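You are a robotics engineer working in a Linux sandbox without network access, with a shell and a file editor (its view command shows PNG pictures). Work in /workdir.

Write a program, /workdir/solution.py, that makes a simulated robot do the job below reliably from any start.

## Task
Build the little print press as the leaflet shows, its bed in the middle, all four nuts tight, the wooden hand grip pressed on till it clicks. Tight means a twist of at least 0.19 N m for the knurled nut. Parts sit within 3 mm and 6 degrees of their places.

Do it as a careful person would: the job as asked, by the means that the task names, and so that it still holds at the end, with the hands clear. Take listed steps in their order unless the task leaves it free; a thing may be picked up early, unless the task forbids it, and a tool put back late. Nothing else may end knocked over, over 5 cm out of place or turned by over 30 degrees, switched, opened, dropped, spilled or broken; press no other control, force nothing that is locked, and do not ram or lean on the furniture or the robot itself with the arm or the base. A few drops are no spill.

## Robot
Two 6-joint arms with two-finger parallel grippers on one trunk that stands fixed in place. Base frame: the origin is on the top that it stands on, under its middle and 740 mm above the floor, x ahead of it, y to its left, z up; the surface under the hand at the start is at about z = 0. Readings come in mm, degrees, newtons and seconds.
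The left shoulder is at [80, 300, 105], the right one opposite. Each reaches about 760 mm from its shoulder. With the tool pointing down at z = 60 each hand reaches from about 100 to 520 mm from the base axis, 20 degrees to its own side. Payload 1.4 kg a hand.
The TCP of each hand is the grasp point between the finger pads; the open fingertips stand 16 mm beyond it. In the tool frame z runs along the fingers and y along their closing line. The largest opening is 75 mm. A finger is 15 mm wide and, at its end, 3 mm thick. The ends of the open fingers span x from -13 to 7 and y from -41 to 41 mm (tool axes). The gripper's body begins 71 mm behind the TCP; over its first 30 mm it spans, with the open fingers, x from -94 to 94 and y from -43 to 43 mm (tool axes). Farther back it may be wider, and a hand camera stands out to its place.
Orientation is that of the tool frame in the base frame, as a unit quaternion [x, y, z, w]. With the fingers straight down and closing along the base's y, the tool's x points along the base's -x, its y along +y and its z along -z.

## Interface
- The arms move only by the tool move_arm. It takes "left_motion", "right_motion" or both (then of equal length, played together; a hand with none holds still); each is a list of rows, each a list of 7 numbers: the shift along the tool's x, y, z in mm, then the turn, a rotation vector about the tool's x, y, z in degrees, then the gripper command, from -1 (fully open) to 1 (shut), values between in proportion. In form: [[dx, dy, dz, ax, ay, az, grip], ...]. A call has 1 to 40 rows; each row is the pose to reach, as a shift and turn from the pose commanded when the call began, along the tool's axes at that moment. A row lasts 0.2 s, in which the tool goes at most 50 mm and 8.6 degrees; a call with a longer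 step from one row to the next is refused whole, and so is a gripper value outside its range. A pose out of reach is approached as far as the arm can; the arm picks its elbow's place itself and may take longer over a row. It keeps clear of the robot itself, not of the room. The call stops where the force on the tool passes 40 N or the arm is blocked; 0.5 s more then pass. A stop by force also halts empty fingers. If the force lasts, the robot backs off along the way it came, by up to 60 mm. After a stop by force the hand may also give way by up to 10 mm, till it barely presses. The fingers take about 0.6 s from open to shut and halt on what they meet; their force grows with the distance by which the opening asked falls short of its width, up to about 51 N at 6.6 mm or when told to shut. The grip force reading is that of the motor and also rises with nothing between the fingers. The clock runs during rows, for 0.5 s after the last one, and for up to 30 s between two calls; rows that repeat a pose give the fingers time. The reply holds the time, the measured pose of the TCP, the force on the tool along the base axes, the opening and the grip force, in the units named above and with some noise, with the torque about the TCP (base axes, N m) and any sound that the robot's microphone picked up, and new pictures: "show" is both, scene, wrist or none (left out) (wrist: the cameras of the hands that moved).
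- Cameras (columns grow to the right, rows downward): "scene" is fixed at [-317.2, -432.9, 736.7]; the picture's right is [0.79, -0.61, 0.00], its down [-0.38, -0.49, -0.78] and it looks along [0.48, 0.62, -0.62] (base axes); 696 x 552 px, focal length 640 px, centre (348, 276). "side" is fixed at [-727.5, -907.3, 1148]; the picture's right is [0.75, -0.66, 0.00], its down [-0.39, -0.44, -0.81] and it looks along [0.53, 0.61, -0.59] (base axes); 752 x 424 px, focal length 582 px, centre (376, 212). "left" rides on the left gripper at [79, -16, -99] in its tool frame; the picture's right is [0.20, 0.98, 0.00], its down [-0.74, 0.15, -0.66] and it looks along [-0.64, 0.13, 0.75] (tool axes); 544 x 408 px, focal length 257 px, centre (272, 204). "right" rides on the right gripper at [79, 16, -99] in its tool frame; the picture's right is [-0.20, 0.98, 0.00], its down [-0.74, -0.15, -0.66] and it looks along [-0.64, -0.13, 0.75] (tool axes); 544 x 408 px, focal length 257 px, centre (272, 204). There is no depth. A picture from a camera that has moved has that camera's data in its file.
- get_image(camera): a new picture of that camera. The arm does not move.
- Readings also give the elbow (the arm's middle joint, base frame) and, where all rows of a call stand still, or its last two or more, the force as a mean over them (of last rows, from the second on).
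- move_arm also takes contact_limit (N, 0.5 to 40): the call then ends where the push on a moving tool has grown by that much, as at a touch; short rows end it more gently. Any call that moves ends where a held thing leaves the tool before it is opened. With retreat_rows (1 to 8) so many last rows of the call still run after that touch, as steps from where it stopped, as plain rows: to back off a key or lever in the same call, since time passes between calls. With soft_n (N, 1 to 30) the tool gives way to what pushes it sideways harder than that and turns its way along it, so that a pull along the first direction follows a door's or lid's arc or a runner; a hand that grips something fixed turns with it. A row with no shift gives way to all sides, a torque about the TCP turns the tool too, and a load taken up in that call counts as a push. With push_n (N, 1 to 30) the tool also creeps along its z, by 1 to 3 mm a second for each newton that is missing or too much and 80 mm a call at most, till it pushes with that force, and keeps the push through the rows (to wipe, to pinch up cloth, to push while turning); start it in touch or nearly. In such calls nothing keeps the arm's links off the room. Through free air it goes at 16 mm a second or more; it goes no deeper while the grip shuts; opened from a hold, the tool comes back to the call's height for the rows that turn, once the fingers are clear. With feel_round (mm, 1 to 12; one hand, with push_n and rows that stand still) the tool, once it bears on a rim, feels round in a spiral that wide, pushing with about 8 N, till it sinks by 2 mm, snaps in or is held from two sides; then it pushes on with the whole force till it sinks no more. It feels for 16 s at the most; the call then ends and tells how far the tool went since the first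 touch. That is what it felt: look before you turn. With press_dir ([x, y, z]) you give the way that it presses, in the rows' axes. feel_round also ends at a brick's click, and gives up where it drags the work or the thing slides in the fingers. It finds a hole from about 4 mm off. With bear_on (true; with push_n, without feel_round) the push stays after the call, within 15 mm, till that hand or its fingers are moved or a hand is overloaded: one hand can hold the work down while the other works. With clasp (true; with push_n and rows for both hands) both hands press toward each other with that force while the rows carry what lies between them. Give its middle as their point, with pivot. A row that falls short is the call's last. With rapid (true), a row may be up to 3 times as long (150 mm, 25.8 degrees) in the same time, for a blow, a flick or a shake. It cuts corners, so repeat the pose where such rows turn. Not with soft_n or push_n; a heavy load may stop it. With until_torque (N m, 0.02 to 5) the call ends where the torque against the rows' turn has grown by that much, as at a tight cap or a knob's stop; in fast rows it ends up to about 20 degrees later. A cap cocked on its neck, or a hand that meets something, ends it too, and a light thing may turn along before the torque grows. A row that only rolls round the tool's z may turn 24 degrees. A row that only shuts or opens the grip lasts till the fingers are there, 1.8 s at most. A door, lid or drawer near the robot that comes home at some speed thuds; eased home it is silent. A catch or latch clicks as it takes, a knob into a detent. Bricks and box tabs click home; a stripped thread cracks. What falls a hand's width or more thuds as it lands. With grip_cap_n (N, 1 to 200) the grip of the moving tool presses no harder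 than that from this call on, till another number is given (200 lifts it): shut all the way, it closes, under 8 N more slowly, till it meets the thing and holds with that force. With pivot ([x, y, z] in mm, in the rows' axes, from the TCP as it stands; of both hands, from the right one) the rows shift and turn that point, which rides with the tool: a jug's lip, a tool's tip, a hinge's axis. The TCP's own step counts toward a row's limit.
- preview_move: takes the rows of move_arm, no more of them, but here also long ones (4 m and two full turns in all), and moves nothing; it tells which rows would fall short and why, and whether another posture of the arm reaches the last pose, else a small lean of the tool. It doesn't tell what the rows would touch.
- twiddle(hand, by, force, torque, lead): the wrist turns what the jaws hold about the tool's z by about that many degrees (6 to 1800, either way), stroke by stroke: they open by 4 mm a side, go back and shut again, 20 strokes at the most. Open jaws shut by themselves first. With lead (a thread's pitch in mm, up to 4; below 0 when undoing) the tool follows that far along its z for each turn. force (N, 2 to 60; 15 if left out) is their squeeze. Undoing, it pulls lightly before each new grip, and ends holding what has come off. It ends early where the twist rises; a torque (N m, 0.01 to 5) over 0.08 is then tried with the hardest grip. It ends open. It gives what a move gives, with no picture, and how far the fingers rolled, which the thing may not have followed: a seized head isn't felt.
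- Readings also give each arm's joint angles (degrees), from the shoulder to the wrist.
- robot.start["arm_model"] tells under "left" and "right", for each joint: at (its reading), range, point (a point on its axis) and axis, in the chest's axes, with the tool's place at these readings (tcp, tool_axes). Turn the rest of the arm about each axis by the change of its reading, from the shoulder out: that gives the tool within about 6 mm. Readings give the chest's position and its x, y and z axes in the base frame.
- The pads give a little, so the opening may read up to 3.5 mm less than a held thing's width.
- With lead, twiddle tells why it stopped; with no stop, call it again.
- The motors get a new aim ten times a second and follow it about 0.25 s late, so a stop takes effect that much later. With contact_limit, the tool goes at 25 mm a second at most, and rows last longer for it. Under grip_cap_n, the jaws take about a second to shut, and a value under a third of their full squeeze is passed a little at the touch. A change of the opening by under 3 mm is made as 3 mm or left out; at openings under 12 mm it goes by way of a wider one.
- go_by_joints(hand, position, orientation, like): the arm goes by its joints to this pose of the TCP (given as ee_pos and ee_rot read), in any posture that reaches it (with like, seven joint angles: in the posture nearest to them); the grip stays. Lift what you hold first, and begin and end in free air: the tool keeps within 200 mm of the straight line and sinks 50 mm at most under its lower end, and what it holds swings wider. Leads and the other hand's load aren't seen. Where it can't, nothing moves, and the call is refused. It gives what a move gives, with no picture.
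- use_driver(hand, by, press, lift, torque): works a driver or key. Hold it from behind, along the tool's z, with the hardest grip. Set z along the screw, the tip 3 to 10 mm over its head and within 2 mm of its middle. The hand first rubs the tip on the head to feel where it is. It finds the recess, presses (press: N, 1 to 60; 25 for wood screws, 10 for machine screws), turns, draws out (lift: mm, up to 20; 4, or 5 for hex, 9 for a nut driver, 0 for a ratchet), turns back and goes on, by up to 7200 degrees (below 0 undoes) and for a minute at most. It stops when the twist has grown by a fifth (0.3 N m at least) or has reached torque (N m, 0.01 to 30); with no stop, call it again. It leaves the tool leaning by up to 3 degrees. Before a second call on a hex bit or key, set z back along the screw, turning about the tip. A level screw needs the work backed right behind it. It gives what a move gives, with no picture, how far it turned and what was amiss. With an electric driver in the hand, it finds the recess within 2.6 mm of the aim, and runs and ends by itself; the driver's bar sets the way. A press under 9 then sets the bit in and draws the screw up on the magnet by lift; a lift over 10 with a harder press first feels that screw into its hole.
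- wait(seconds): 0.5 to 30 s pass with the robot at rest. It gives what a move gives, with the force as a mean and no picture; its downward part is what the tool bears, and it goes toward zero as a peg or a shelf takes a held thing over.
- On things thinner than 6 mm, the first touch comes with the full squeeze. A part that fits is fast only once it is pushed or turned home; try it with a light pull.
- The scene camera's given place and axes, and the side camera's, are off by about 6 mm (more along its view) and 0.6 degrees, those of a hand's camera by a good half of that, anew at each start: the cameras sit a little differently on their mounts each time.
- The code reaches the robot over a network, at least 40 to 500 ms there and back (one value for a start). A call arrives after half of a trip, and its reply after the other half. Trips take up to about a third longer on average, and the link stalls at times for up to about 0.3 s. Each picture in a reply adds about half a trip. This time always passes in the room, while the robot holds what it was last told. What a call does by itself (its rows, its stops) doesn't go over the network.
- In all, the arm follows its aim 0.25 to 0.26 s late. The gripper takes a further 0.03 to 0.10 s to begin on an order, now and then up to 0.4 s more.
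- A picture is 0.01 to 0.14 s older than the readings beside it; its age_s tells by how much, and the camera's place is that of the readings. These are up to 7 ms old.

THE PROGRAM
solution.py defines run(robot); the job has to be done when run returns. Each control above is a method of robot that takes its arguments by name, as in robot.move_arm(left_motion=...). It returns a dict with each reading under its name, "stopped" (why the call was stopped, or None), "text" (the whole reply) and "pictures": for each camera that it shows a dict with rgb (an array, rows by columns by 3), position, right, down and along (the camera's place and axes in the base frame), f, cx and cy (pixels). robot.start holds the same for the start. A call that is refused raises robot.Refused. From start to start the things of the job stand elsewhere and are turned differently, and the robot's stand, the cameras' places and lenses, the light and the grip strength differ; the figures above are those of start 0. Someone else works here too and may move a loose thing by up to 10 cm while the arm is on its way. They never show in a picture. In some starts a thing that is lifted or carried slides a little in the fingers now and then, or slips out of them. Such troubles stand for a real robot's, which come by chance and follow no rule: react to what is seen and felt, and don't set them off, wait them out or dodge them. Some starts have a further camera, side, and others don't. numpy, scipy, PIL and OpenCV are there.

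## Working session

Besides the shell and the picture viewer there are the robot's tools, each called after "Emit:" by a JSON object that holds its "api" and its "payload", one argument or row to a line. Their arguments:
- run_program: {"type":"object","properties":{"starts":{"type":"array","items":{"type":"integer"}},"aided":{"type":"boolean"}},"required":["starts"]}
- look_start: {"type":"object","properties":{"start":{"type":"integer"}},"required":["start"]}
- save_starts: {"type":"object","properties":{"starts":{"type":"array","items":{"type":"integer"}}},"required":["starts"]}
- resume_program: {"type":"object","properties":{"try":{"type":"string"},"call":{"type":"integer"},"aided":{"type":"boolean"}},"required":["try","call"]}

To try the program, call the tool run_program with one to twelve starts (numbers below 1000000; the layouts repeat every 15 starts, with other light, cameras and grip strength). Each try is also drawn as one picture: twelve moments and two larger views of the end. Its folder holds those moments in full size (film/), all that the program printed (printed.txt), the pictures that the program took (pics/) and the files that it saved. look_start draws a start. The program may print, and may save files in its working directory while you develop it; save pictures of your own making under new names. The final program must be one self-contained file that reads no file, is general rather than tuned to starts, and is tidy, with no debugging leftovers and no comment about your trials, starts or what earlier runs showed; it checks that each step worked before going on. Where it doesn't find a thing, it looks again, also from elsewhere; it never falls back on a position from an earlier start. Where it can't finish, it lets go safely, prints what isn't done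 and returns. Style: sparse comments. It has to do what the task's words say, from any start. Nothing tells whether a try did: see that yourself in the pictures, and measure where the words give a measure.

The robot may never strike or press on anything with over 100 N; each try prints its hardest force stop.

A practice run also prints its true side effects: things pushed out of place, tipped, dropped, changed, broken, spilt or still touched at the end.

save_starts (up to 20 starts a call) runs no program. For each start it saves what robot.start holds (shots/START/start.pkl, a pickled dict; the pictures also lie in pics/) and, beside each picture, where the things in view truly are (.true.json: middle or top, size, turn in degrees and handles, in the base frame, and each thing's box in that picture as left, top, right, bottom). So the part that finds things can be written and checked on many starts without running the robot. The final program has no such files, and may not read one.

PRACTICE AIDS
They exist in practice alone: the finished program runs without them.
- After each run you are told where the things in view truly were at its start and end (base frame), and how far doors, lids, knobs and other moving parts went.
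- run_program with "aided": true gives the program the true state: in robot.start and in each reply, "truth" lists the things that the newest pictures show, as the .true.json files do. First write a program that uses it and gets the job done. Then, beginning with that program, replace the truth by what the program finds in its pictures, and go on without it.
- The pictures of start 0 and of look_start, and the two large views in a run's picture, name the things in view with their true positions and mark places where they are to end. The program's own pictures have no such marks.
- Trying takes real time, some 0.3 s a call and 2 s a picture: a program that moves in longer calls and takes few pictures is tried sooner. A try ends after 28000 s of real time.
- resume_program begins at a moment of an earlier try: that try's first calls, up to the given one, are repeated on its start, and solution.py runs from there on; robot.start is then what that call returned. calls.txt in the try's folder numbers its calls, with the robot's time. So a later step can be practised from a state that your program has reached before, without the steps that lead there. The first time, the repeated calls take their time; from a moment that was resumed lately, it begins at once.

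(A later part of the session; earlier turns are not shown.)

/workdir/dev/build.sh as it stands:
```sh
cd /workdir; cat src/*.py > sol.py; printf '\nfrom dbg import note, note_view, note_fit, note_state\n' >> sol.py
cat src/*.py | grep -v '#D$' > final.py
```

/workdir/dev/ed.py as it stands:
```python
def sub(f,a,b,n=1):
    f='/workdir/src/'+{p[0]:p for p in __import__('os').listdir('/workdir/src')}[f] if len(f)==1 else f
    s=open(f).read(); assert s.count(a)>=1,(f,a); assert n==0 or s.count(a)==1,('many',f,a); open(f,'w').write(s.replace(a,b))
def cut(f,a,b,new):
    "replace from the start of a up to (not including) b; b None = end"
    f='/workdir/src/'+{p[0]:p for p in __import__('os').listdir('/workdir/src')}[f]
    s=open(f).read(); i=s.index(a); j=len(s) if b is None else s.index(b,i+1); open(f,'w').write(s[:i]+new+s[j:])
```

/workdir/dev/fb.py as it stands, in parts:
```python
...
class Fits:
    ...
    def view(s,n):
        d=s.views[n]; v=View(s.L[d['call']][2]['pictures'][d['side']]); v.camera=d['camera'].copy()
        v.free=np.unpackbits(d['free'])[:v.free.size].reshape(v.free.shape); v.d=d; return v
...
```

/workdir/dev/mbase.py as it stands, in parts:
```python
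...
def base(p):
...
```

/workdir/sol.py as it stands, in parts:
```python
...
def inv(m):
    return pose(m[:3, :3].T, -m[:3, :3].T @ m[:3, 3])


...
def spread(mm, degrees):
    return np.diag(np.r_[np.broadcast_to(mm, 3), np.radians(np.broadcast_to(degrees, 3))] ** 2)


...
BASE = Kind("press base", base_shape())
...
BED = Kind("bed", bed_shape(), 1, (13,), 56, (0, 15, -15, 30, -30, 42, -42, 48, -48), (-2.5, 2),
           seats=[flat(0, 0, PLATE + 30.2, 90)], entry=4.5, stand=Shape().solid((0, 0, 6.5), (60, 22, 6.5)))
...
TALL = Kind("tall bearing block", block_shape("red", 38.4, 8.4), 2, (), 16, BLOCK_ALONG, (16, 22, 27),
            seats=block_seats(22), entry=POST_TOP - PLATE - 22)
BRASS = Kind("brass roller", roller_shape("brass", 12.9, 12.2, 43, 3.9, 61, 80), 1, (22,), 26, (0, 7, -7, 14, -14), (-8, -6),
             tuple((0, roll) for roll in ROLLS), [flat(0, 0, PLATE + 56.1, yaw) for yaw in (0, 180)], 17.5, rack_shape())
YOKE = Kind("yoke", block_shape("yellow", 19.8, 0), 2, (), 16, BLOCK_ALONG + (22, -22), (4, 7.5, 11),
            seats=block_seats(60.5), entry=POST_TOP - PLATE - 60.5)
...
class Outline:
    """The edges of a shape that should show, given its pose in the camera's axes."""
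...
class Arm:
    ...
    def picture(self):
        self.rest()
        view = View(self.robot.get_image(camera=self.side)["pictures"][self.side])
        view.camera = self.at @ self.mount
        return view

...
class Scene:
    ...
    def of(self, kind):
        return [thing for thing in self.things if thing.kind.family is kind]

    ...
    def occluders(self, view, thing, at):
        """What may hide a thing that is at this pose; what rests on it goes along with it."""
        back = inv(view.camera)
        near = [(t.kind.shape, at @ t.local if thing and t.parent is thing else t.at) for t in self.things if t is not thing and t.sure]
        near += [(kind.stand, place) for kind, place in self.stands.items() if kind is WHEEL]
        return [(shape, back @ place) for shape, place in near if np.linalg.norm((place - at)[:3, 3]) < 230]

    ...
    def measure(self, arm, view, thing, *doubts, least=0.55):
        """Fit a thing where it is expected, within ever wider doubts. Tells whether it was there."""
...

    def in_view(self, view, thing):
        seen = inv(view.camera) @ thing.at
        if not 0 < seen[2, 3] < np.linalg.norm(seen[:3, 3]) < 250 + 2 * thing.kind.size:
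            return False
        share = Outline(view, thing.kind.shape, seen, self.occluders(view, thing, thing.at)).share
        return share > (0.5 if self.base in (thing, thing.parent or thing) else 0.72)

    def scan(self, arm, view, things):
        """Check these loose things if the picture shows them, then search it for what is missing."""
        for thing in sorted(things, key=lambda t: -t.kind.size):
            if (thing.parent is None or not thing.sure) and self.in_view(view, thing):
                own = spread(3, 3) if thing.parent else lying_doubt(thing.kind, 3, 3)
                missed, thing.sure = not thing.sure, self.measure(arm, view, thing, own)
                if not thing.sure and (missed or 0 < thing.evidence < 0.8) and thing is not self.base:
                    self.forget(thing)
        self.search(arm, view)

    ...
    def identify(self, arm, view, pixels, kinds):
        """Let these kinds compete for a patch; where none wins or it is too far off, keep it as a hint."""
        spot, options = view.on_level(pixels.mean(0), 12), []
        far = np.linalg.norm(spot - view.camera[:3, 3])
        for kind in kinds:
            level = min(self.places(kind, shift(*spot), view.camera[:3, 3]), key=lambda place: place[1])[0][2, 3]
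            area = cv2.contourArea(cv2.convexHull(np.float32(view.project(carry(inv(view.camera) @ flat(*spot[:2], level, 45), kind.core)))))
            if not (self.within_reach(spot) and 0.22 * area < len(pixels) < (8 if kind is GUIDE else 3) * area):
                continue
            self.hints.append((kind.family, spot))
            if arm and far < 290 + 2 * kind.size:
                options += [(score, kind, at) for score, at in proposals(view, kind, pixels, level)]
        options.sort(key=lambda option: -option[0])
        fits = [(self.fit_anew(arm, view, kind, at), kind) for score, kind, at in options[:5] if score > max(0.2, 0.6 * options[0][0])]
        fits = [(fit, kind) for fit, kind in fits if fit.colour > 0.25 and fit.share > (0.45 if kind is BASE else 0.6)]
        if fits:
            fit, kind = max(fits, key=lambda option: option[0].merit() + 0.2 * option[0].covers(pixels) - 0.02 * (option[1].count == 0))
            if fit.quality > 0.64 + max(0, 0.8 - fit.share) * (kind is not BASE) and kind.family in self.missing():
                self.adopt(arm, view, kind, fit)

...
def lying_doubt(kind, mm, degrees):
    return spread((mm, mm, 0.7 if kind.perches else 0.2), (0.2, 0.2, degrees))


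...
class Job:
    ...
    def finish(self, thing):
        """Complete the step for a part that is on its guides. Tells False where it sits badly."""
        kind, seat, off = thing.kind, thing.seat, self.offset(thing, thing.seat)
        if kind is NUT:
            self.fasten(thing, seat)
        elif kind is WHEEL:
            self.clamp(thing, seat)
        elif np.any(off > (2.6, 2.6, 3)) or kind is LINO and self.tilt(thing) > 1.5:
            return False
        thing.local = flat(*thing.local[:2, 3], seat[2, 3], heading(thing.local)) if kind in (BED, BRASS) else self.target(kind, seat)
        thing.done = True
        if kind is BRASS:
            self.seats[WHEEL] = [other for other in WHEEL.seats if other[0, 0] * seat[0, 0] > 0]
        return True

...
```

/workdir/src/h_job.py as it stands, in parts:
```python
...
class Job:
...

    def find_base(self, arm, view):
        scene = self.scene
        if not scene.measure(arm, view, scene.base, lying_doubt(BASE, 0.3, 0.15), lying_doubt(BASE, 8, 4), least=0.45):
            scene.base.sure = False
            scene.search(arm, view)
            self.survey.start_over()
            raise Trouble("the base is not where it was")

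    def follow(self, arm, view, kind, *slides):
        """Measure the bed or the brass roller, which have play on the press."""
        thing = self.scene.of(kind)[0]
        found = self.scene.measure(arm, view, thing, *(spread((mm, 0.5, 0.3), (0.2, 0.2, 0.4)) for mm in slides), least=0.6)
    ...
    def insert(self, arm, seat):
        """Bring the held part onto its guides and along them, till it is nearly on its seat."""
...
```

View /workdir/v/a.png

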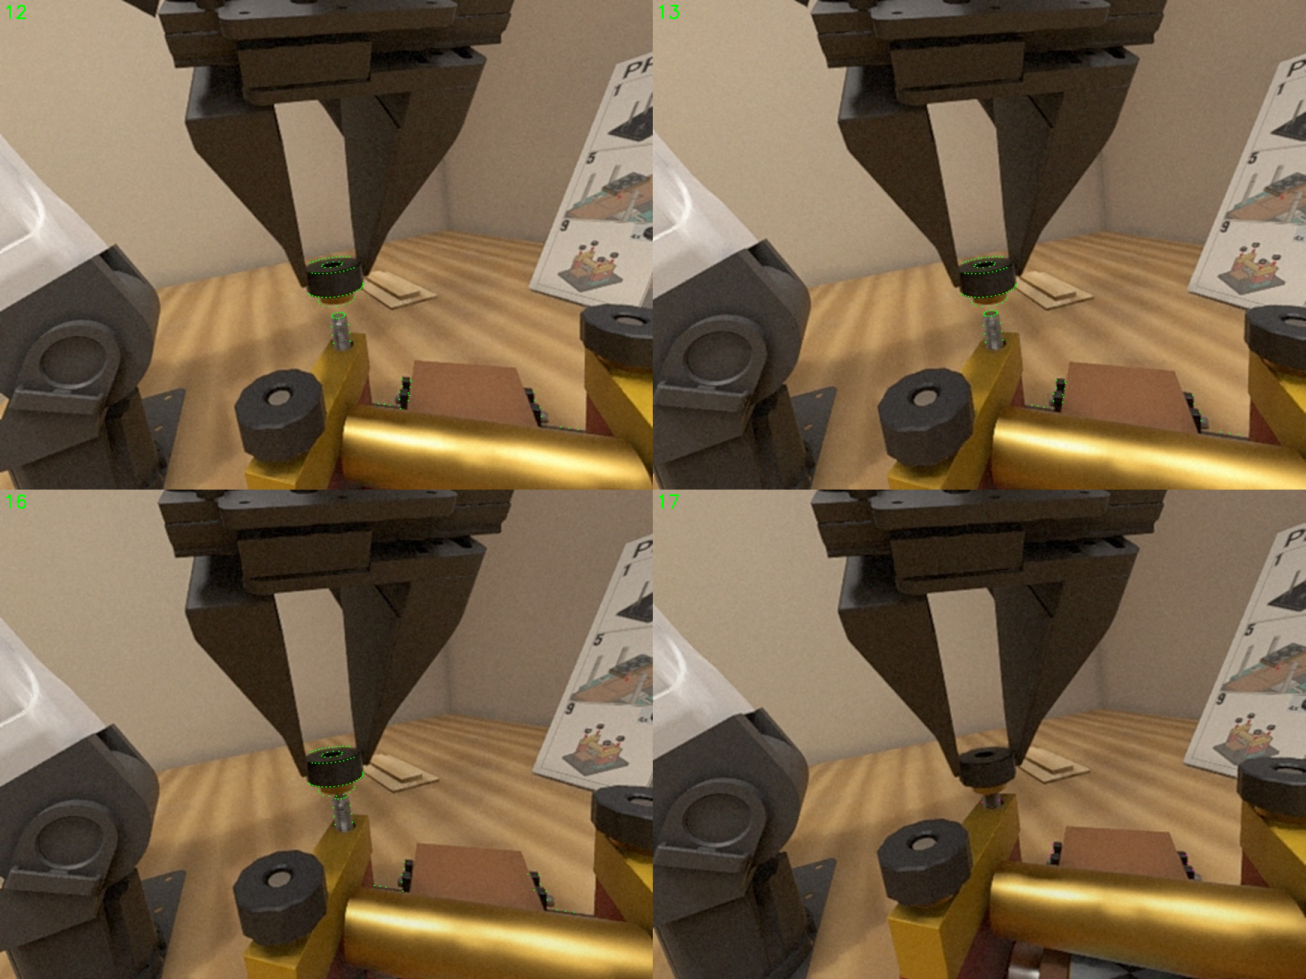

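```bash
cd /workdir && python - <<'E'
import sys; sys.path.insert(0,'dev')
from ed import *
cut('f','''    def in_view(self, view, thing):''','''    def scan(self''','''    def share(self, view, thing):
        """How much of a thing's outline should show in a picture."""
        seen = inv(view.camera) @ thing.at
        near = 0 < seen[2, 3] and np.linalg.norm(seen[:3, 3]) < 250 + 2 * thing.kind.size
        return near and Outline(view, thing.kind.shape, seen, self.occluders(view, thing, thing.at)).share

    def in_view(self, view, thing):
        if self.base not in (thing, thing.parent or thing):
            return self.share(view, thing) > 0.72
        return self.share(view, thing) > (0.22 if thing is self.base and not thing.sure else 0.5)

''')
sub('f','''fit.share > (0.45 if kind is BASE else 0.6)]''','''fit.share > (0.6 if kind is not BASE else 0.33 if self.base else 0.45)]''')
cut('h','''    def find_base(self, arm, view):''','''            scene.base.sure = False''','''    def find_base(self, arm, view):
        """Measure the base; where little of it shows, the blocks on its posts stand in."""
        scene, found = self.scene, False
        if scene.share(view, scene.base) < 0.15:
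            for block in scene.of(TALL) + scene.of(YOKE):
                if block.done and scene.share(view, block) > 0.25:
                    found |= scene.measure(arm, view, block, spread(0.4, 0.4), least=0.65)
                    block.local = block.seat
        doubts = [lying_doubt(BASE, 0.3, 0.15)] + [lying_doubt(BASE, 8, 4)] * (not found)
        if not (scene.measure(arm, view, scene.base, *doubts, least=0.45) or found):
''')
E
sh dev/build.sh; grep -n "def find_base" -A16 src/h_job.py; grep -h "measure press base" runs/030_start6*/out.txt runs/029*/out.txt | awk '{for(i=1;i<=NF;i++) if($i=="s") print int($(i+1)*20)/20}' | sort -n | uniq -c | head -8
```

```text
80:    def find_base(self, arm, view):
81-        """Measure the base; where little of it shows, the blocks on its posts stand in."""
82-        scene, found = self.scene, False
83-        if scene.share(view, scene.base) < 0.15:
84-            for block in scene.of(TALL) + scene.of(YOKE):
85-                if block.done and scene.share(view, block) > 0.25:
86-                    found |= scene.measure(arm, view, block, spread(0.4, 0.4), least=0.65)
87-                    block.local = block.seat
88-        doubts = [lying_doubt(BASE, 0.3, 0.15)] + [lying_doubt(BASE, 8, 4)] * (not found)
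89-        if not (scene.measure(arm, view, scene.base, *doubts, least=0.45) or found):
90-            scene.base.sure = False
91-            scene.search(arm, view)
92-            self.survey.start_over()
93-            raise Trouble("the base is not where it was")
94-
95-    def follow(self, arm, view, kind, *slides):
96-        """Measure the bed or the brass roller, which have play on the press."""
     17 0
     99 0.05
    153 0.1
    102 0.15
     94 0.2
    102 0.25
    130 0.3
    112 0.35
```

```bash
cd /workdir && python - <<'E'
import sys; sys.path.insert(0,'dev')
from ed import *
sub('h','''                    block.local = block.seat
''','')
sub('h','''scene.share(view, scene.base) < 0.15''','''scene.share(view, scene.base) < 0.12''')
sub('h','''if kind in (BED, BRASS) else self.target''','''if kind in (BED, BRASS, TALL, YOKE) else self.target''')
E
sh dev/build.sh
```

```text
(no output)
```

Emit:
{"api": "resume_program", "payload": {
  "try": "030_start60",
  "call": 827
}}

```text
start 60: the program ran to its end; ended at 1732 s after 301 calls; force stops 0; side effects: none; picture: runs/032_start60/film.png
truly, at the start (base frame, mm): press base middle [228.0, 177.0, 55.0], turned -38.0 degrees; short bearing block middle [472.0, 516.0, 11.0], turned -27.0 degrees; short bearing block middle [438.0, 357.0, 11.0], turned 109.0 degrees; tall bearing block middle [223.0, 540.0, 19.0], turned 27.0 degrees; tall bearing block middle [268.0, 354.0, 19.0], turned 97.0 degrees; yoke middle [313.0, 669.0, 10.0], turned -159.0 degrees; yoke middle [255.0, 443.0, 10.0], turned -19.0 degrees; plain steel roller middle [225.0, -15.0, 22.0], turned 90.0 degrees; brass drive roller middle [285.0, -25.0, 22.0], turned 90.0 degrees; white guide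 roller middle [358.0, 1.0, 11.0], turned 54.0 degrees; white guide roller middle [390.0, -15.0, 21.0], turned 90.0 degrees; press bed middle [370.0, 510.0, 17.0], turned 0.0 degrees; lino block middle [106.0, 473.0, 4.0], turned -6.0 degrees; knurled nut middle [600.0, -161.0, 8.0], turned -23.0 degrees; knurled nut middle [143.0, -82.0, 8.0], turned 162.0 degrees; knurled nut middle [461.0, -111.0, 8.0], turned -164.0 degrees
truly, at the end (base frame, mm): press base middle [228.0, 177.0, 55.0], turned -38.0 degrees; short bearing block middle [188.0, 209.0, 25.0], turned 142.0 degrees; short bearing block middle [270.0, 145.0, 25.0], turned -38.0 degrees; tall bearing block middle [187.0, 209.0, 55.0], turned 142.0 degrees; tall bearing block middle [270.0, 145.0, 55.0], turned -38.0 degrees; yoke middle [187.0, 208.0, 85.0], turned 142.0 degrees; yoke middle [269.0, 145.0, 85.0], turned 142.0 degrees; plain steel roller middle [230.0, 177.0, 31.0], turned -131.0 degrees; brass drive roller middle [236.0, 172.0, 70.0], turned -128.0 degrees; white guide roller middle [268.0, 229.0, 38.0], turned 138.0 degrees; white guide roller middle [189.0, 125.0, 38.0], turned 138.0 degrees; press bed middle [228.0, 177.0, 48.0], turned 142.0 degrees; lino block middle [229.0, 177.0, 53.0], turned 143.0 degrees; knurled nut middle [204.0, 231.0, 102.0], turned 26.0 degrees; knurled nut middle [252.0, 123.0, 102.0], turned 113.0 degrees; knurled nut middle [170.0, 187.0, 102.0], turned -112.0 degrees
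```

```bash
cd /workdir; awk -F'[][ ]' '$2>=880' runs/032_start60/out.txt | grep -v "learn\|view\| S \|measure nut" | cut -c1-130 | head -24; tail -8 runs/032_start60/out.txt | cut -c1-130
```

```text
[891 1391] GRIP nut gap 24.60 off [-1.71  1.38  0.45]
[896 1401]    measure yoke q 0.90 c 0.86 s 0.31 [172.8 207.7  75.6] yaw -127.2 far 144
[896 1401]    measure press base q 0.88 c 0.30 s 0.07 [212.8 175.1   0.3] yaw 143.1 far 195
[899 1404]    measure yoke q 0.90 c 0.86 s 0.31 [172.9 206.7  74.9] yaw -127.0 far 136
[899 1404]    measure press base q 0.91 c 0.46 s 0.04 [213.  175.4   0.4] yaw 143.3 far 187
[903 1410]   stop right stopped in row 4 (right hand): the force on the tool changed by as much as was asked; the commanded pose n
[903 1410] peck nut miss 0.56 dist 15.20 aim 7.50 [ 0.4 -1.7 -0.3]
[906 1412]    measure yoke q 0.90 c 0.89 s 0.42 [173.6 206.6  74.7] yaw -127.3 far 137
[906 1412]    measure press base q 0.96 c 0.26 s 0.06 [212.7 175.    0.5] yaw 142.9 far 188
[908 1415]   stop right stopped in row 5 (right hand): the force on the tool changed by as much as was asked; the commanded pose n
[908 1415] peck nut miss 0.46 dist 8.60 aim 7.50 [ 0.  -0.3  1.7]
[909 1416]   stop right stopped in row 2 (right hand): the force on the tool changed by as much as was asked; the commanded pose n
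[911 1417]    measure yoke q 0.96 c 0.83 s 0.40 [173.5 206.9  75.3] yaw -127.1 far 132
[911 1417]    measure press base q 0.00 c 0.00 s 0.00 [213.1 175.2   0.3] yaw 143.1 far 181
[911 1417] down nut 8.03 [1.51 0.71 8.03] [-0.9 -2.6 -1.9] 1.27
[914 1422] stroke left 170 0.00
[920 1433]    measure press base q 0.95 c 0.98 s 0.09 [214.5 174.4   1.3] yaw 143.1 far 251
[929 1455]    measure press base q 0.91 c 0.97 s 0.07 [213.5 174.2   0.2] yaw 143.3 far 231
[929 1455] left 5.51 False
[937 1475]    measure press base q 0.93 c 0.98 s 0.08 [213.8 175.7   0.2] yaw 143.2 far 229
[937 1475] left 3.21 False
[945 1495]    measure press base q 0.92 c 0.95 s 0.07 [214.1 175.1   0.2] yaw 143.5 far 227
[945 1495] left 2.25 False
[953 1516]    measure press base q 0.92 c 0.97 s 0.07 [212.9 175.4   0.1] yaw 142.9 far 225
[1120 1717] wheel True 1.29
[1126 1728] view 45 left tcp [245.64 215.18 134.26] gap 74.50 q [-23. -16.  24.  74.  12. -75.]
[1126 1728]    measure press base q 1.00 c 0.91 s 0.05 [213.6 175.    0.4] yaw 142.7 far 222
[1126 1728]    learn press base d [0.11 0.96 0.58] [-0.16 -0.23 -0.34] strain 1.6
[1126 1728]    measure bed q 1.00 c 1.00 s 0.30 [215.1 175.2  44.3] yaw -127.3 far 180
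[1126 1728]    learn bed d [ 0.34  0.14 -0.08] [-0.05  0.46  0.04] strain 0.6
[1126 1728] BED 0.21 [ 1.   0.4 -0.2]
[1126 1728] LEFT []
```

Emit:
{"api": "run_program", "payload": {
  "starts": [68,69,70,71,72,73]
}}

```text
start 68: the program ran to its end; ended at 1585 s after 1033 calls; force stops 0; side effects: none; picture: runs/033_start68/film.png
truly, at the start (base frame, mm): press base middle [288.0, -18.0, 55.0], turned -91.0 degrees; short bearing block middle [389.0, 142.0, 11.0], turned -110.0 degrees; short bearing block middle [432.0, -27.0, 11.0], turned 158.0 degrees; tall bearing block middle [266.0, 195.0, 19.0], turned -134.0 degrees; tall bearing block middle [175.0, 435.0, 19.0], turned 19.0 degrees; yoke middle [231.0, 284.0, 10.0], turned 68.0 degrees; yoke middle [380.0, 446.0, 10.0], turned -98.0 degrees; plain steel roller middle [225.0, -215.0, 22.0], turned 90.0 degrees; brass drive roller middle [285.0, -225.0, 22.0], turned 90.0 degrees; white guide roller middle [360.0, -200.0, 11.0], turned 10.0 degrees; white guide roller middle [390.0, -215.0, 21.0], turned 90.0 degrees; press bed middle [370.0, 310.0, 17.0], turned 0.0 degrees; lino block middle [247.0, 91.0, 4.0], turned -87.0 degrees; knurled nut middle [412.0, -102.0, 8.0], turned 157.0 degrees; knurled nut middle [444.0, -275.0, 8.0], turned 138.0 degrees; knurled nut middle [148.0, -348.0, 8.0], turned -171.0 degrees
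truly, at the end (base frame, mm): press base middle [288.0, -19.0, 55.0], turned -91.0 degrees; short bearing block middle [290.0, 34.0, 25.0], turned -91.0 degrees; short bearing block middle [288.0, -71.0, 25.0], turned 89.0 degrees; tall bearing block middle [289.0, 34.0, 55.0], turned -91.0 degrees; tall bearing block middle [287.0, -71.0, 55.0], turned -91.0 degrees; yoke middle [288.0, -71.0, 85.0], turned -90.0 degrees; yoke middle [289.0, 34.0, 85.0], turned -91.0 degrees; plain steel roller middle [289.0, -17.0, 31.0], turned -89.0 degrees; brass drive roller middle [288.0, -27.0, 70.0], turned 180.0 degrees; white guide roller middle [224.0, -17.0, 38.0], turned 179.0 degrees; white guide roller middle [353.0, -19.0, 38.0], turned 180.0 degrees; press bed middle [289.0, -18.0, 48.0], turned 89.0 degrees; lino block middle [289.0, -17.0, 53.0], turned -91.0 degrees; knurled nut middle [315.0, -71.0, 102.0], turned 106.0 degrees; knurled nut middle [259.0, -70.0, 102.0], turned 113.0 degrees; knurled nut middle [317.0, 33.0, 102.0], turned 43.0 degrees
Trouble: the white guide roller is not where it was.
Trouble: the fingers missed the white guide roller.
Trouble: the hand grip cannot be made out in the hand.
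The press is built.

start 69: the program ran to its end; ended at 2122 s after 1157 calls; force stops 0; side effects: none; picture: runs/033_start69/film.png
truly, at the start (base frame, mm): press base middle [305.0, 26.0, 55.0], turned 54.0 degrees; short bearing block middle [60.0, 125.0, 11.0], turned -13.0 degrees; short bearing block middle [467.0, 450.0, 11.0], turned -105.0 degrees; tall bearing block middle [276.0, 359.0, 19.0], turned -57.0 degrees; tall bearing block middle [186.0, 377.0, 19.0], turned 23.0 degrees; yoke middle [99.0, -60.0, 10.0], turned 151.0 degrees; yoke middle [258.0, 288.0, 10.0], turned 94.0 degrees; plain steel roller middle [225.0, -215.0, 22.0], turned 90.0 degrees; brass drive roller middle [285.0, -225.0, 22.0], turned 90.0 degrees; white guide roller middle [352.0, -225.0, 11.0], turned 29.0 degrees; white guide roller middle [390.0, -215.0, 21.0], turned 90.0 degrees; press bed middle [370.0, 310.0, 17.0], turned 0.0 degrees; lino block middle [127.0, 144.0, 4.0], turned 21.0 degrees; knurled nut middle [456.0, -234.0, 8.0], turned -122.0 degrees; knurled nut middle [460.0, -98.0, 8.0], turned -153.0 degrees; knurled nut middle [160.0, -432.0, 8.0], turned -122.0 degrees
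truly, at the end (base frame, mm): press base middle [305.0, 26.0, 55.0], turned 54.0 degrees; short bearing block middle [335.0, 69.0, 25.0], turned 54.0 degrees; short bearing block middle [274.0, -17.0, 25.0], turned -126.0 degrees; tall bearing block middle [335.0, 69.0, 55.0], turned -126.0 degrees; tall bearing block middle [274.0, -17.0, 55.0], turned -126.0 degrees; yoke middle [336.0, 68.0, 85.0], turned -126.0 degrees; yoke middle [275.0, -17.0, 85.0], turned 54.0 degrees; plain steel roller middle [305.0, 26.0, 31.0], turned -131.0 degrees; brass drive roller middle [300.0, 19.0, 70.0], turned 153.0 degrees; white guide roller middle [358.0, -13.0, 38.0], turned 92.0 degrees; white guide roller middle [253.0, 63.0, 38.0], turned 127.0 degrees; press bed middle [306.0, 25.0, 48.0], turned -126.0 degrees; lino block middle [306.0, 24.0, 53.0], turned 54.0 degrees; knurled nut middle [252.0, 0.0, 102.0], turned -58.0 degrees; knurled nut middle [313.0, 84.0, 102.0], turned -90.0 degrees; knurled nut middle [297.0, -33.0, 102.0], turned -100.0 degrees
Trouble: the fingers missed the lino block.
The press is built.

start 70: the program ran to its end; ended at 1634 s after 1070 calls; force stops 0; side effects: none; picture: runs/033_start70/film.png
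truly, at the start (base frame, mm): press base middle [304.0, -207.0, 55.0], turned -85.0 degrees; short bearing block middle [138.0, -132.0, 11.0], turned -29.0 degrees; short bearing block middle [463.0, -271.0, 11.0], turned -15.0 degrees; tall bearing block middle [345.0, -42.0, 19.0], turned -44.0 degrees; tall bearing block middle [237.0, 280.0, 19.0], turned 83.0 degrees; yoke middle [176.0, 137.0, 10.0], turned 140.0 degrees; yoke middle [439.0, -66.0, 10.0], turned 143.0 degrees; plain steel roller middle [225.0, -415.0, 22.0], turned 90.0 degrees; brass drive roller middle [285.0, -425.0, 22.0], turned 90.0 degrees; white guide roller middle [360.0, -424.0, 11.0], turned -8.0 degrees; white guide roller middle [390.0, -415.0, 21.0], turned 90.0 degrees; press bed middle [370.0, 110.0, 17.0], turned 0.0 degrees; lino block middle [198.0, -41.0, 4.0], turned -2.0 degrees; knurled nut middle [494.0, -575.0, 8.0], turned 0.0 degrees; knurled nut middle [342.0, -529.0, 8.0], turned 5.0 degrees; knurled nut middle [133.0, -645.0, 8.0], turned 85.0 degrees
truly, at the end (base frame, mm): press base middle [304.0, -207.0, 55.0], turned -85.0 degrees; short bearing block middle [309.0, -259.0, 25.0], turned -86.0 degrees; short bearing block middle [300.0, -155.0, 25.0], turned -85.0 degrees; tall bearing block middle [300.0, -155.0, 55.0], turned -85.0 degrees; tall bearing block middle [309.0, -260.0, 55.0], turned 95.0 degrees; yoke middle [300.0, -155.0, 85.0], turned 95.0 degrees; yoke middle [308.0, -260.0, 85.0], turned 95.0 degrees; plain steel roller middle [305.0, -207.0, 31.0], turned -145.0 degrees; brass drive roller middle [304.0, -199.0, 70.0], turned -37.0 degrees; white guide roller middle [369.0, -201.0, 38.0], turned -176.0 degrees; white guide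 roller middle [239.0, -213.0, 39.0], turned 5.0 degrees; press bed middle [304.0, -208.0, 48.0], turned -85.0 degrees; lino block middle [304.0, -207.0, 53.0], turned -85.0 degrees; knurled nut middle [328.0, -153.0, 102.0], turned -15.0 degrees; knurled nut middle [336.0, -257.0, 102.0], turned -7.0 degrees; knurled nut middle [281.0, -261.0, 102.0], turned 71.0 degrees
The press is built.

start 71: the program ran to its end; ended at 1992 s after 1051 calls; force stops 0; side effects: none; picture: runs/033_start71/film.png
truly, at the start (base frame, mm): press base middle [287.0, 86.0, 55.0], turned 93.0 degrees; short bearing block middle [81.0, 112.0, 11.0], turned 121.0 degrees; short bearing block middle [154.0, 248.0, 11.0], turned 0.0 degrees; tall bearing block middle [292.0, 581.0, 19.0], turned -21.0 degrees; tall bearing block middle [205.0, 448.0, 19.0], turned 26.0 degrees; yoke middle [208.0, 218.0, 10.0], turned -34.0 degrees; yoke middle [119.0, 453.0, 10.0], turned -130.0 degrees; plain steel roller middle [175.0, -115.0, 22.0], turned 90.0 degrees; brass drive roller middle [235.0, -125.0, 22.0], turned 90.0 degrees; white guide roller middle [272.0, -124.0, 11.0], turned -5.0 degrees; white guide roller middle [308.0, -136.0, 11.0], turned 141.0 degrees; press bed middle [320.0, 410.0, 17.0], turned 0.0 degrees; lino block middle [313.0, 237.0, 4.0], turned -17.0 degrees; knurled nut middle [93.0, -134.0, 8.0], turned -50.0 degrees; knurled nut middle [433.0, -242.0, 8.0], turned -113.0 degrees; knurled nut middle [405.0, -155.0, 8.0], turned -163.0 degrees
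truly, at the end (base frame, mm): press base middle [287.0, 86.0, 55.0], turned 93.0 degrees; short bearing block middle [285.0, 138.0, 25.0], turned -87.0 degrees; short bearing block middle [290.0, 34.0, 25.0], turned -87.0 degrees; tall bearing block middle [290.0, 35.0, 55.0], turned -88.0 degrees; tall bearing block middle [285.0, 138.0, 55.0], turned -87.0 degrees; yoke middle [284.0, 139.0, 85.0], turned -88.0 degrees; yoke middle [119.0, 453.0, 10.0], turned -130.0 degrees; plain steel roller middle [287.0, 86.0, 31.0], turned -57.0 degrees; brass drive roller middle [287.0, 77.0, 70.0], turned -46.0 degrees; white guide roller middle [222.0, 84.0, 38.0], turned 3.0 degrees; white guide roller middle [351.0, 89.0, 38.0], turned 3.0 degrees; press bed middle [287.0, 87.0, 48.0], turned -87.0 degrees; lino block middle [286.0, 87.0, 53.0], turned 93.0 degrees; knurled nut middle [93.0, -134.0, 8.0], turned -50.0 degrees; knurled nut middle [433.0, -242.0, 8.0], turned -113.0 degrees; knurled nut middle [405.0, -155.0, 8.0], turned -163.0 degrees
Trouble: no way to take the yoke to its place.
Trouble: no yoke found.
Trouble: no yoke found.
Trouble: no yoke found.
Trouble: no yoke found.
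Trouble: no yoke found.
Trouble: no yoke found.
Trouble: no yoke found.
Trouble: no yoke found.
Trouble: no yoke found.
Trouble: no yoke found.
Not done: yoke, nut, hand grip

start 72: the program ran to its end; ended at 1624 s after 1079 calls; force stops 0; side effects: none; picture: runs/033_start72/film.png
truly, at the start (base frame, mm): press base middle [238.0, -9.0, 55.0], turned 124.0 degrees; short bearing block middle [236.0, 141.0, 11.0], turned 110.0 degrees; short bearing block middle [125.0, 158.0, 11.0], turned 16.0 degrees; tall bearing block middle [313.0, 218.0, 19.0], turned 179.0 degrees; tall bearing block middle [262.0, 369.0, 19.0], turned 161.0 degrees; yoke middle [151.0, 314.0, 10.0], turned 172.0 degrees; yoke middle [373.0, 449.0, 10.0], turned 104.0 degrees; plain steel roller middle [225.0, -215.0, 22.0], turned 90.0 degrees; brass drive roller middle [285.0, -225.0, 22.0], turned 90.0 degrees; white guide roller middle [353.0, -230.0, 11.0], turned 95.0 degrees; white guide roller middle [390.0, -215.0, 21.0], turned 90.0 degrees; press bed middle [369.0, 303.0, 17.0], turned 1.0 degrees; lino block middle [503.0, 319.0, 4.0], turned -167.0 degrees; knurled nut middle [456.0, -375.0, 8.0], turned 145.0 degrees; knurled nut middle [307.0, -347.0, 8.0], turned 32.0 degrees; knurled nut middle [152.0, -347.0, 8.0], turned -71.0 degrees
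truly, at the end (base frame, mm): press base middle [238.0, -9.0, 55.0], turned 124.0 degrees; short bearing block middle [268.0, -53.0, 25.0], turned 124.0 degrees; short bearing block middle [209.0, 34.0, 25.0], turned -56.0 degrees; tall bearing block middle [208.0, 34.0, 55.0], turned -56.0 degrees; tall bearing block middle [267.0, -53.0, 55.0], turned 124.0 degrees; yoke middle [267.0, -52.0, 85.0], turned 124.0 degrees; yoke middle [208.0, 34.0, 85.0], turned -57.0 degrees; plain steel roller middle [238.0, -10.0, 31.0], turned -58.0 degrees; brass drive roller middle [243.0, -17.0, 70.0], turned -135.0 degrees; white guide roller middle [184.0, -45.0, 38.0], turned -146.0 degrees; white guide roller middle [291.0, 28.0, 38.0], turned -146.0 degrees; press bed middle [237.0, -10.0, 48.0], turned -56.0 degrees; lino block middle [237.0, -11.0, 53.0], turned 124.0 degrees; knurled nut middle [186.0, 18.0, 102.0], turned 122.0 degrees; knurled nut middle [244.0, -68.0, 102.0], turned 30.0 degrees; knurled nut middle [290.0, -37.0, 102.0], turned 143.0 degrees
Trouble: the fingers missed the white guide roller.
Trouble: the fingers missed the white guide roller.
Trouble: the fingers missed the nut.
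The press is built.

start 73: the program ran to its end; ended at 2552 s after 1477 calls; force stops 0; side effects: none; picture: runs/033_start73/film.png
truly, at the start (base frame, mm): press base middle [339.0, 238.0, 55.0], turned -178.0 degrees; short bearing block middle [191.0, 533.0, 11.0], turned -95.0 degrees; short bearing block middle [170.0, 465.0, 11.0], turned -129.0 degrees; tall bearing block middle [288.0, 667.0, 19.0], turned 152.0 degrees; tall bearing block middle [251.0, 433.0, 19.0], turned 145.0 degrees; yoke middle [536.0, 490.0, 10.0], turned -136.0 degrees; yoke middle [291.0, 526.0, 10.0], turned 151.0 degrees; plain steel roller middle [225.0, -15.0, 22.0], turned 90.0 degrees; brass drive roller middle [285.0, -25.0, 22.0], turned 90.0 degrees; white guide roller middle [340.0, -15.0, 21.0], turned 90.0 degrees; white guide roller middle [404.0, 5.0, 11.0], turned -100.0 degrees; press bed middle [370.0, 516.0, 17.0], turned -3.0 degrees; lino block middle [155.0, 245.0, 4.0], turned -3.0 degrees; knurled nut middle [522.0, -204.0, 8.0], turned -59.0 degrees; knurled nut middle [315.0, -155.0, 8.0], turned 3.0 degrees; knurled nut middle [385.0, -134.0, 8.0], turned -58.0 degrees
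truly, at the end (base frame, mm): press base middle [338.0, 238.0, 55.0], turned -179.0 degrees; short bearing block middle [390.0, 239.0, 25.0], turned -179.0 degrees; short bearing block middle [286.0, 236.0, 25.0], turned 1.0 degrees; tall bearing block middle [390.0, 239.0, 55.0], turned 0.0 degrees; tall bearing block middle [286.0, 236.0, 55.0], turned 1.0 degrees; yoke middle [389.0, 240.0, 85.0], turned -179.0 degrees; yoke middle [286.0, 236.0, 85.0], turned 1.0 degrees; plain steel roller middle [338.0, 237.0, 31.0], turned -30.0 degrees; brass drive roller middle [329.0, 238.0, 70.0], turned -29.0 degrees; white guide roller middle [337.0, 303.0, 38.0], turned 91.0 degrees; press bed middle [338.0, 233.0, 48.0], turned -179.0 degrees; lino block middle [338.0, 234.0, 53.0], turned 180.0 degrees; knurled nut middle [569.0, -419.0, 8.0], turned 0.0 degrees; knurled nut middle [274.0, -213.0, 8.0], turned 20.0 degrees; knurled nut middle [287.0, 209.0, 102.0], turned -42.0 degrees; knurled nut middle [389.0, 267.0, 102.0], turned 4.0 degrees
Trouble: the fingers missed the short bearing block.
Trouble: the yoke has slid in the fingers.
Not done: nut, hand grip
```

```bash
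cd /workdir; n=$(grep -n "TROUBLE" runs/033_start71/out.txt | head -1 | cut -d: -f1); sed -n "$((n-12)),$((n+30))p" runs/033_start71/out.txt | grep -v learn | cut -c1-170; grep "yoke" runs/033_start71/out.txt | grep -v learn | tail -22 | cut -c1-140
```

```text
[391 698] view 67 left tcp [285.49  88.67  80.43] gap 25.20 q [-43.   6.  18.  56. -12.  42.]
[391 698]    measure press base q 0.85 c 0.25 s 0.26 [285.5  85.7   0.4] yaw 92.6 far 189
[391 698]    measure brass roller q 0.94 c 0.87 s 0.52 [285.9  85.6  70.3] yaw -87.4 far 138
[391 698] down brass roller -0.41 [0.39 0.25 0.99] [ 0.3  0.  -0.1] 0.74
[396 706] view 68 left tcp [288.01  87.77 149.32] gap 75.10 q [-42.   5.   3.  71. -12.  42.]
[396 706]    measure press base q 0.93 c 0.31 s 0.32 [285.8  86.6   0.7] yaw 92.7 far 247
[396 706]    measure brass roller q 0.90 c 0.97 s 0.66 [286.1  86.4  70.6] yaw -87.3 far 186
[396 706] inspect brass roller True [-0.38 -0.09 -0.13] [0.38 0.1  0.27] 0.18
[396 706] TROUBLE no way to take the yoke to its place
[400 745] view 69 left tcp [242.41 206.87 179.57] gap 75.10 q [ -6. -38.  34.  67. -12. -78.]
[400 745]    measure yoke q 0.98 c 0.81 s 1.00 [208.5 219.    0.9] yaw 56.3 far 288
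[400 745]    anew yoke q 0.92 c 0.96 s 0.36 [114.9 459.5  -4.4] yaw 140.3 far 424
[400 745]    anew yoke q 0.47 c 0.50 s 0.60 [103.  455.1  -6.6] yaw 118.6 far 424
[400 745]    anew brass roller q 0.54 c 0.99 s 0.34 [109.7 467.7  -6.5] yaw 130.0 far 432
[400 745] PLAN yoke left cost 3.07 from [206.3  218.94   0.  ] to [283.57 138.15  74.87] grip [-23.39   0.    20.89] 8.00 True 1 0
[404 756] view 70 left tcp [190.8  191.41  68.57] gap 75.10 q [-32. -23.  45.  68.   6. -90.]
[404 756]    measure yoke q 0.94 c 0.99 s 1.00 [206.7 218.4   0.1] yaw 56.0 far 201
[409 764] GRIP yoke gap 15.10 off [-0.37  0.23  0.32]
[414 773] view 71 left tcp [259.25 137.4  147.35] gap 15.10 q [-35.  -1.  10.  75.   3. -40.]
[414 773]    measure press base q 0.90 c 0.67 s 0.29 [286.1  86.5   0.4] yaw 92.7 far 266
[414 773]    measure yoke q 0.99 c 0.92 s 0.36 [283.  138.1 126.6] yaw 2.9 far 161
[417 777] view 72 left tcp [260.64 137.17 135.68] gap 15.10 q [-35.  -1.  12.  73.   3. -39.]
[417 777]    measure press base q 0.89 c 0.74 s 0.27 [285.5  86.5   0.6] yaw 92.5 far 254
[417 777]    measure yoke q 0.97 c 0.87 s 0.36 [284.9 138.  114.8] yaw 2.6 far 161
[423 785] peck yoke miss 0.46 dist 28.03 aim 27.50 [ 1.1 -0.9  0.2]
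[425 789]   stop left stopped in row 4 (left hand): the force on the tool changed by as much as was asked; the commanded pose now lies on the row's line, as far along as 
[427 790] view 73 left tcp [260.23 138.13  95.86] gap 15.10 q [-35.  -1.  21.  64.   3. -39.]
[427 790]    measure press base q 0.93 c 0.82 s 0.28 [286.3  86.6   0.5] yaw 92.7 far 221
[427 790]    measure yoke q 0.92 c 0.83 s 0.30 [282.7 138.7  75.7] yaw 2.6 far 159
[427 790] down yoke 0.52 [0.59 0.44 0.84] [-1.7  1.  -1. ] 0.45
[432 798] view 74 left tcp [260.45 137.95 146.97] gap 74.80 q [-35.  -1.  10.  75.   3. -39.]
[400 745]    anew yoke q 0.47 c 0.50 s 0.60 [103.  455.1  -6.6] yaw 118.6 far 424
[400 745] PLAN yoke left cost 3.07 from [206.3  218.94   0.  ] to [283.57 138.15  74.87] grip [-23.39   0.    20.89] 8.00 True 1 0
[404 756]    measure yoke q 0.94 c 0.99 s 1.00 [206.7 218.4   0.1] yaw 56.0 far 201
[409 764] GRIP yoke gap 15.10 off [-0.37  0.23  0.32]
[414 773]    measure yoke q 0.99 c 0.92 s 0.36 [283.  138.1 126.6] yaw 2.9 far 161
[417 777]    measure yoke q 0.97 c 0.87 s 0.36 [284.9 138.  114.8] yaw 2.6 far 161
[423 785] peck yoke miss 0.46 dist 28.03 aim 27.50 [ 1.1 -0.9  0.2]
[427 790]    measure yoke q 0.92 c 0.83 s 0.30 [282.7 138.7  75.7] yaw 2.6 far 159
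[427 790] down yoke 0.52 [0.59 0.44 0.84] [-1.7  1.  -1. ] 0.45
[432 798]    measure yoke q 0.98 c 0.99 s 0.61 [283.3 138.8  75.3] yaw -177.2 far 198
[432 798] inspect yoke True [ 0.19 -0.34  0.24] [0.19 0.39 0.33] 0.40
[436 803]    measure yoke q 0.07 c 0.00 s 1.00 [212.3 218.4   0.1] yaw 56.0 far 284
[490 898] TROUBLE no yoke found
[552 1015] TROUBLE no yoke found
[611 1131] TROUBLE no yoke found
[675 1258] TROUBLE no yoke found
[733 1366] TROUBLE no yoke found
[795 1483] TROUBLE no yoke found
[859 1610] TROUBLE no yoke found
[923 1736] TROUBLE no yoke found
[987 1863] TROUBLE no yoke found
[1049 1985] TROUBLE no yoke found
```

```bash
cd /workdir && grep "PLAN\|found\|GRIP\|TROUBLE\|no way\|reach" runs/033_start73/out.txt | awk -F'[][ ]' '$2>560' | sed 's/ grip \[.*\] / p/' | cut -c1-130 | head -70
```

```text
[661 1059] PLAN nut left cost 0.87 from [ 316.8  -155.07    0.  ] to [397.55 210.15  93.76] p30.00 True 0 0
[665 1067] PLAN nut right cost 2.06 from [ 523.01 -208.71   -0.  ] to [293.58 207.85  94.31] p40.00 True 0 0
[675 1084] PLAN nut left cost 0.92 from [ 388.45 -140.73   -0.  ] to [397.55 210.16  93.76] p30.00 True 0 0
[681 1094] found nut [ 298.38 -193.37    0.  ] 0.00 
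[681 1094] PLAN nut left cost 1.28 from [ 298.38 -193.37    0.  ] to [397.53 210.17  93.73] p30.00 True 0 0
[691 1111] found nut [ 452.78 -126.72    0.  ] -0.02 
[691 1111] found nut [ 330.87 -202.07    0.  ] -0.04 
[691 1111] found nut [ 356.81 -201.22   -0.  ] -0.03 
[691 1111] found nut [ 554.98 -264.13    0.  ] 0.01 
[691 1111] found nut [ 576.57 -174.33   -0.  ] 0.03 
[691 1111] PLAN nut right cost 2.06 from [ 330.87 -202.07    0.  ] to [293.45 207.95  94.27] p40.00 True 0 0
[695 1118] found nut [ 275.08 -215.37    0.03] -0.00 
[695 1118] found nut [ 458.57 -161.49    0.  ] -0.07 
[705 1129] GRIP nut gap 24.00 off [-0.24  0.57  0.45]
[839 1342] PLAN nut left cost 1.46 from [ 275.08 -215.37    0.03] to [396.95 209.73  93.48] p30.00 True 0 0
[843 1349] PLAN nut left cost 2.55 from [ 458.57 -161.49    0.  ] to [396.87 209.76  93.46] p40.00 True 0 0
[853 1367] PLAN nut left cost 1.48 from [ 276.4 -215.2   -0. ] to [396.8  209.77  93.4 ] p30.00 True 0 0
[865 1393] found nut [ 527.98 -174.16   -0.  ] 0.01 
[865 1393] PLAN nut left cost 1.48 from [ 276.68 -215.05    0.  ] to [396.77 209.75  93.38] p30.00 True 0 0
[871 1407] PLAN nut right cost 0.40 from [ 527.98 -174.16   -0.  ] to [280.  90.   0.] p22.00 False 0 0
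[877 1418] found nut [ 576.44 -184.12    0.  ] 0.02 
[877 1418] PLAN nut right cost 0.87 from [ 576.44 -184.12    0.  ] to [280.  90.   0.] p30.00 False 0 0
[881 1422] found nut [ 614.62 -180.4     0.03] 0.02 
[881 1422] PLAN nut right cost 1.59 from [ 614.62 -180.4     0.03] to [280.  90.   0.] p40.00 False 0 0
[889 1431] PLAN nut left cost 1.49 from [ 276.45 -215.24    0.  ] to [396.78 209.86  93.14] p30.00 True 0 0
[901 1455] PLAN nut left cost 1.48 from [ 276.88 -214.97    0.  ] to [396.75 209.84  93.12] p30.00 True 0 0
[911 1476] PLAN nut left cost 1.56 from [ 278.14 -215.66    0.  ] to [396.7  209.79  93.11] p30.00 True 0 0
[919 1491] PLAN nut left cost 1.56 from [ 278.43 -215.58    0.  ] to [396.69 209.78  93.09] p30.00 True 0 0
[927 1506] PLAN nut left cost 1.57 from [ 278.64 -215.62    0.  ] to [396.66 209.78  93.08] p30.00 True 0 0
[935 1520] PLAN nut left cost 1.58 from [ 278.87 -215.66    0.  ] to [396.64 209.78  93.07] p30.00 True 0 0
[945 1538] found nut [ 276.41 -214.78    0.  ] -0.01 
[945 1538] PLAN nut left cost 1.46 from [ 276.41 -214.78    0.  ] to [396.65 209.8   93.07] p30.00 True 0 0
[957 1560] PLAN nut left cost 1.45 from [ 276.54 -214.37    0.  ] to [396.65 209.78  93.06] p30.00 True 0 0
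[969 1584] PLAN nut left cost 1.46 from [ 276.89 -214.49    0.  ] to [396.62 209.77  93.04] p30.00 True 0 0
[981 1607] PLAN nut left cost 1.44 from [ 276.41 -214.43    0.  ] to [396.64 209.76  93.04] p30.00 True 0 0
[991 1626] PLAN nut left cost 1.52 from [ 277.71 -214.95    0.  ] to [396.61 209.75  93.03] p30.00 True 0 0
[999 1641] PLAN nut left cost 1.53 from [ 278.22 -215.      0.  ] to [396.59 209.75  93.02] p30.00 True 0 0
[1007 1656] PLAN nut left cost 1.59 from [ 278.53 -215.87    0.  ] to [396.56 209.77  93.02] p30.00 True 0 0
[1017 1674] found nut [ 277.   -215.36    0.  ] -0.00 
[1017 1674] PLAN nut left cost 1.51 from [ 277.   -215.36    0.  ] to [396.56 209.77  93.01] p30.00 True 0 0
[1027 1693] PLAN nut left cost 1.53 from [ 278.21 -215.01    0.  ] to [396.55 209.75  93.01] p30.00 True 0 0
[1035 1708] PLAN nut left cost 1.58 from [ 278.41 -215.62    0.  ] to [396.53 209.75  93.01] p30.00 True 0 0
[1045 1729] PLAN nut left cost 1.50 from [ 277.36 -214.97    0.  ] to [396.54 209.76  93.01] p30.00 True 0 0
[1057 1755] PLAN nut left cost 1.48 from [ 277.32 -214.73    0.  ] to [396.54 209.75  93.  ] p30.00 True 0 0
[1069 1779] PLAN nut left cost 1.51 from [ 276.85 -215.33    0.  ] to [396.53 209.71  93.02] p30.00 True 0 0
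[1081 1800] found nut [ 276.76 -215.46    0.  ] -0.00 
[1081 1800] PLAN nut left cost 1.51 from [ 276.76 -215.46    0.  ] to [396.53 209.69  93.01] p30.00 True 0 0
[1093 1824] PLAN nut left cost 1.48 from [ 277.01 -214.86    0.  ] to [396.53 209.69  93.01] p30.00 True 0 0
[1105 1848] found nut [ 276.56 -214.26    0.  ] 0.00 
[1105 1848] PLAN nut left cost 1.43 from [ 276.56 -214.26    0.  ] to [396.53 209.69  93.  ] p30.00 True 0 0
[1117 1869] PLAN nut left cost 1.45 from [ 276.73 -214.39    0.  ] to [396.52 209.67  93.01] p30.00 True 0 0
[1129 1893] PLAN nut left cost 1.45 from [ 276.78 -214.56    0.  ] to [396.52 209.67  93.  ] p30.00 True 0 0
[1141 1917] PLAN nut left cost 1.46 from [ 276.67 -214.7     0.  ] to [396.53 209.67  92.99] p30.00 True 0 0
[1153 1938] found nut [ 276.79 -214.94    0.  ] -0.02 
[1153 1938] PLAN nut left cost 1.48 from [ 276.79 -214.94    0.  ] to [396.51 209.66  92.99] p30.00 True 0 0
[1163 1956] PLAN nut left cost 1.53 from [ 277.91 -215.18    0.  ] to [396.49 209.65  93.  ] p30.00 True 0 0
[1173 1977] PLAN nut left cost 1.47 from [ 277.26 -214.62    0.  ] to [396.5  209.64  92.99] p30.00 True 0 0
[1183 1998] PLAN nut left cost 1.56 from [ 278.05 -215.58    0.  ] to [396.48 209.64  92.99] p30.00 True 0 0
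[1191 2013] PLAN nut left cost 1.58 from [ 278.18 -215.74    0.  ] to [396.46 209.64  92.98] p30.00 True 0 0
[1199 2028] PLAN nut left cost 1.60 from [ 278.43 -216.      0.  ] to [396.44 209.65  92.98] p30.00 True 0 0
[1207 2043] PLAN nut left cost 1.52 from [ 277.98 -214.78   -0.  ] to [396.47 209.63  92.97] p30.00 True 0 0
[1215 2058] PLAN nut left cost 1.54 from [ 277.85 -215.05    0.  ] to [396.46 209.65  92.96] p30.00 True 0 0
[1223 2073] PLAN nut left cost 1.58 from [ 278.32 -215.58    0.  ] to [396.43 209.66  92.96] p30.00 True 0 0
[1231 2088] PLAN nut left cost 1.60 from [ 278.55 -215.84    0.  ] to [396.41 209.66  92.96] p30.00 True 0 0
[1241 2106] found nut [ 276.95 -214.45    0.  ] -0.00 
[1241 2106] PLAN nut left cost 1.46 from [ 276.95 -214.45    0.  ] to [396.42 209.67  92.96] p30.00 True 0 0
[1251 2125] PLAN nut left cost 1.49 from [ 277.37 -214.41    0.  ] to [396.44 209.64  92.94] p30.00 True 0 0
[1259 2140] PLAN nut left cost 1.55 from [ 277.75 -215.18    0.  ] to [396.42 209.65  92.94] p30.00 True 0 0
[1267 2155] PLAN nut left cost 1.57 from [ 278.09 -215.38    0.  ] to [396.41 209.65  92.94] p30.00 True 0 0
[1275 2170] PLAN nut left cost 1.56 from [ 278.15 -215.21    0.  ] to [396.4  209.65  92.94] p30.00 True 0 0
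```

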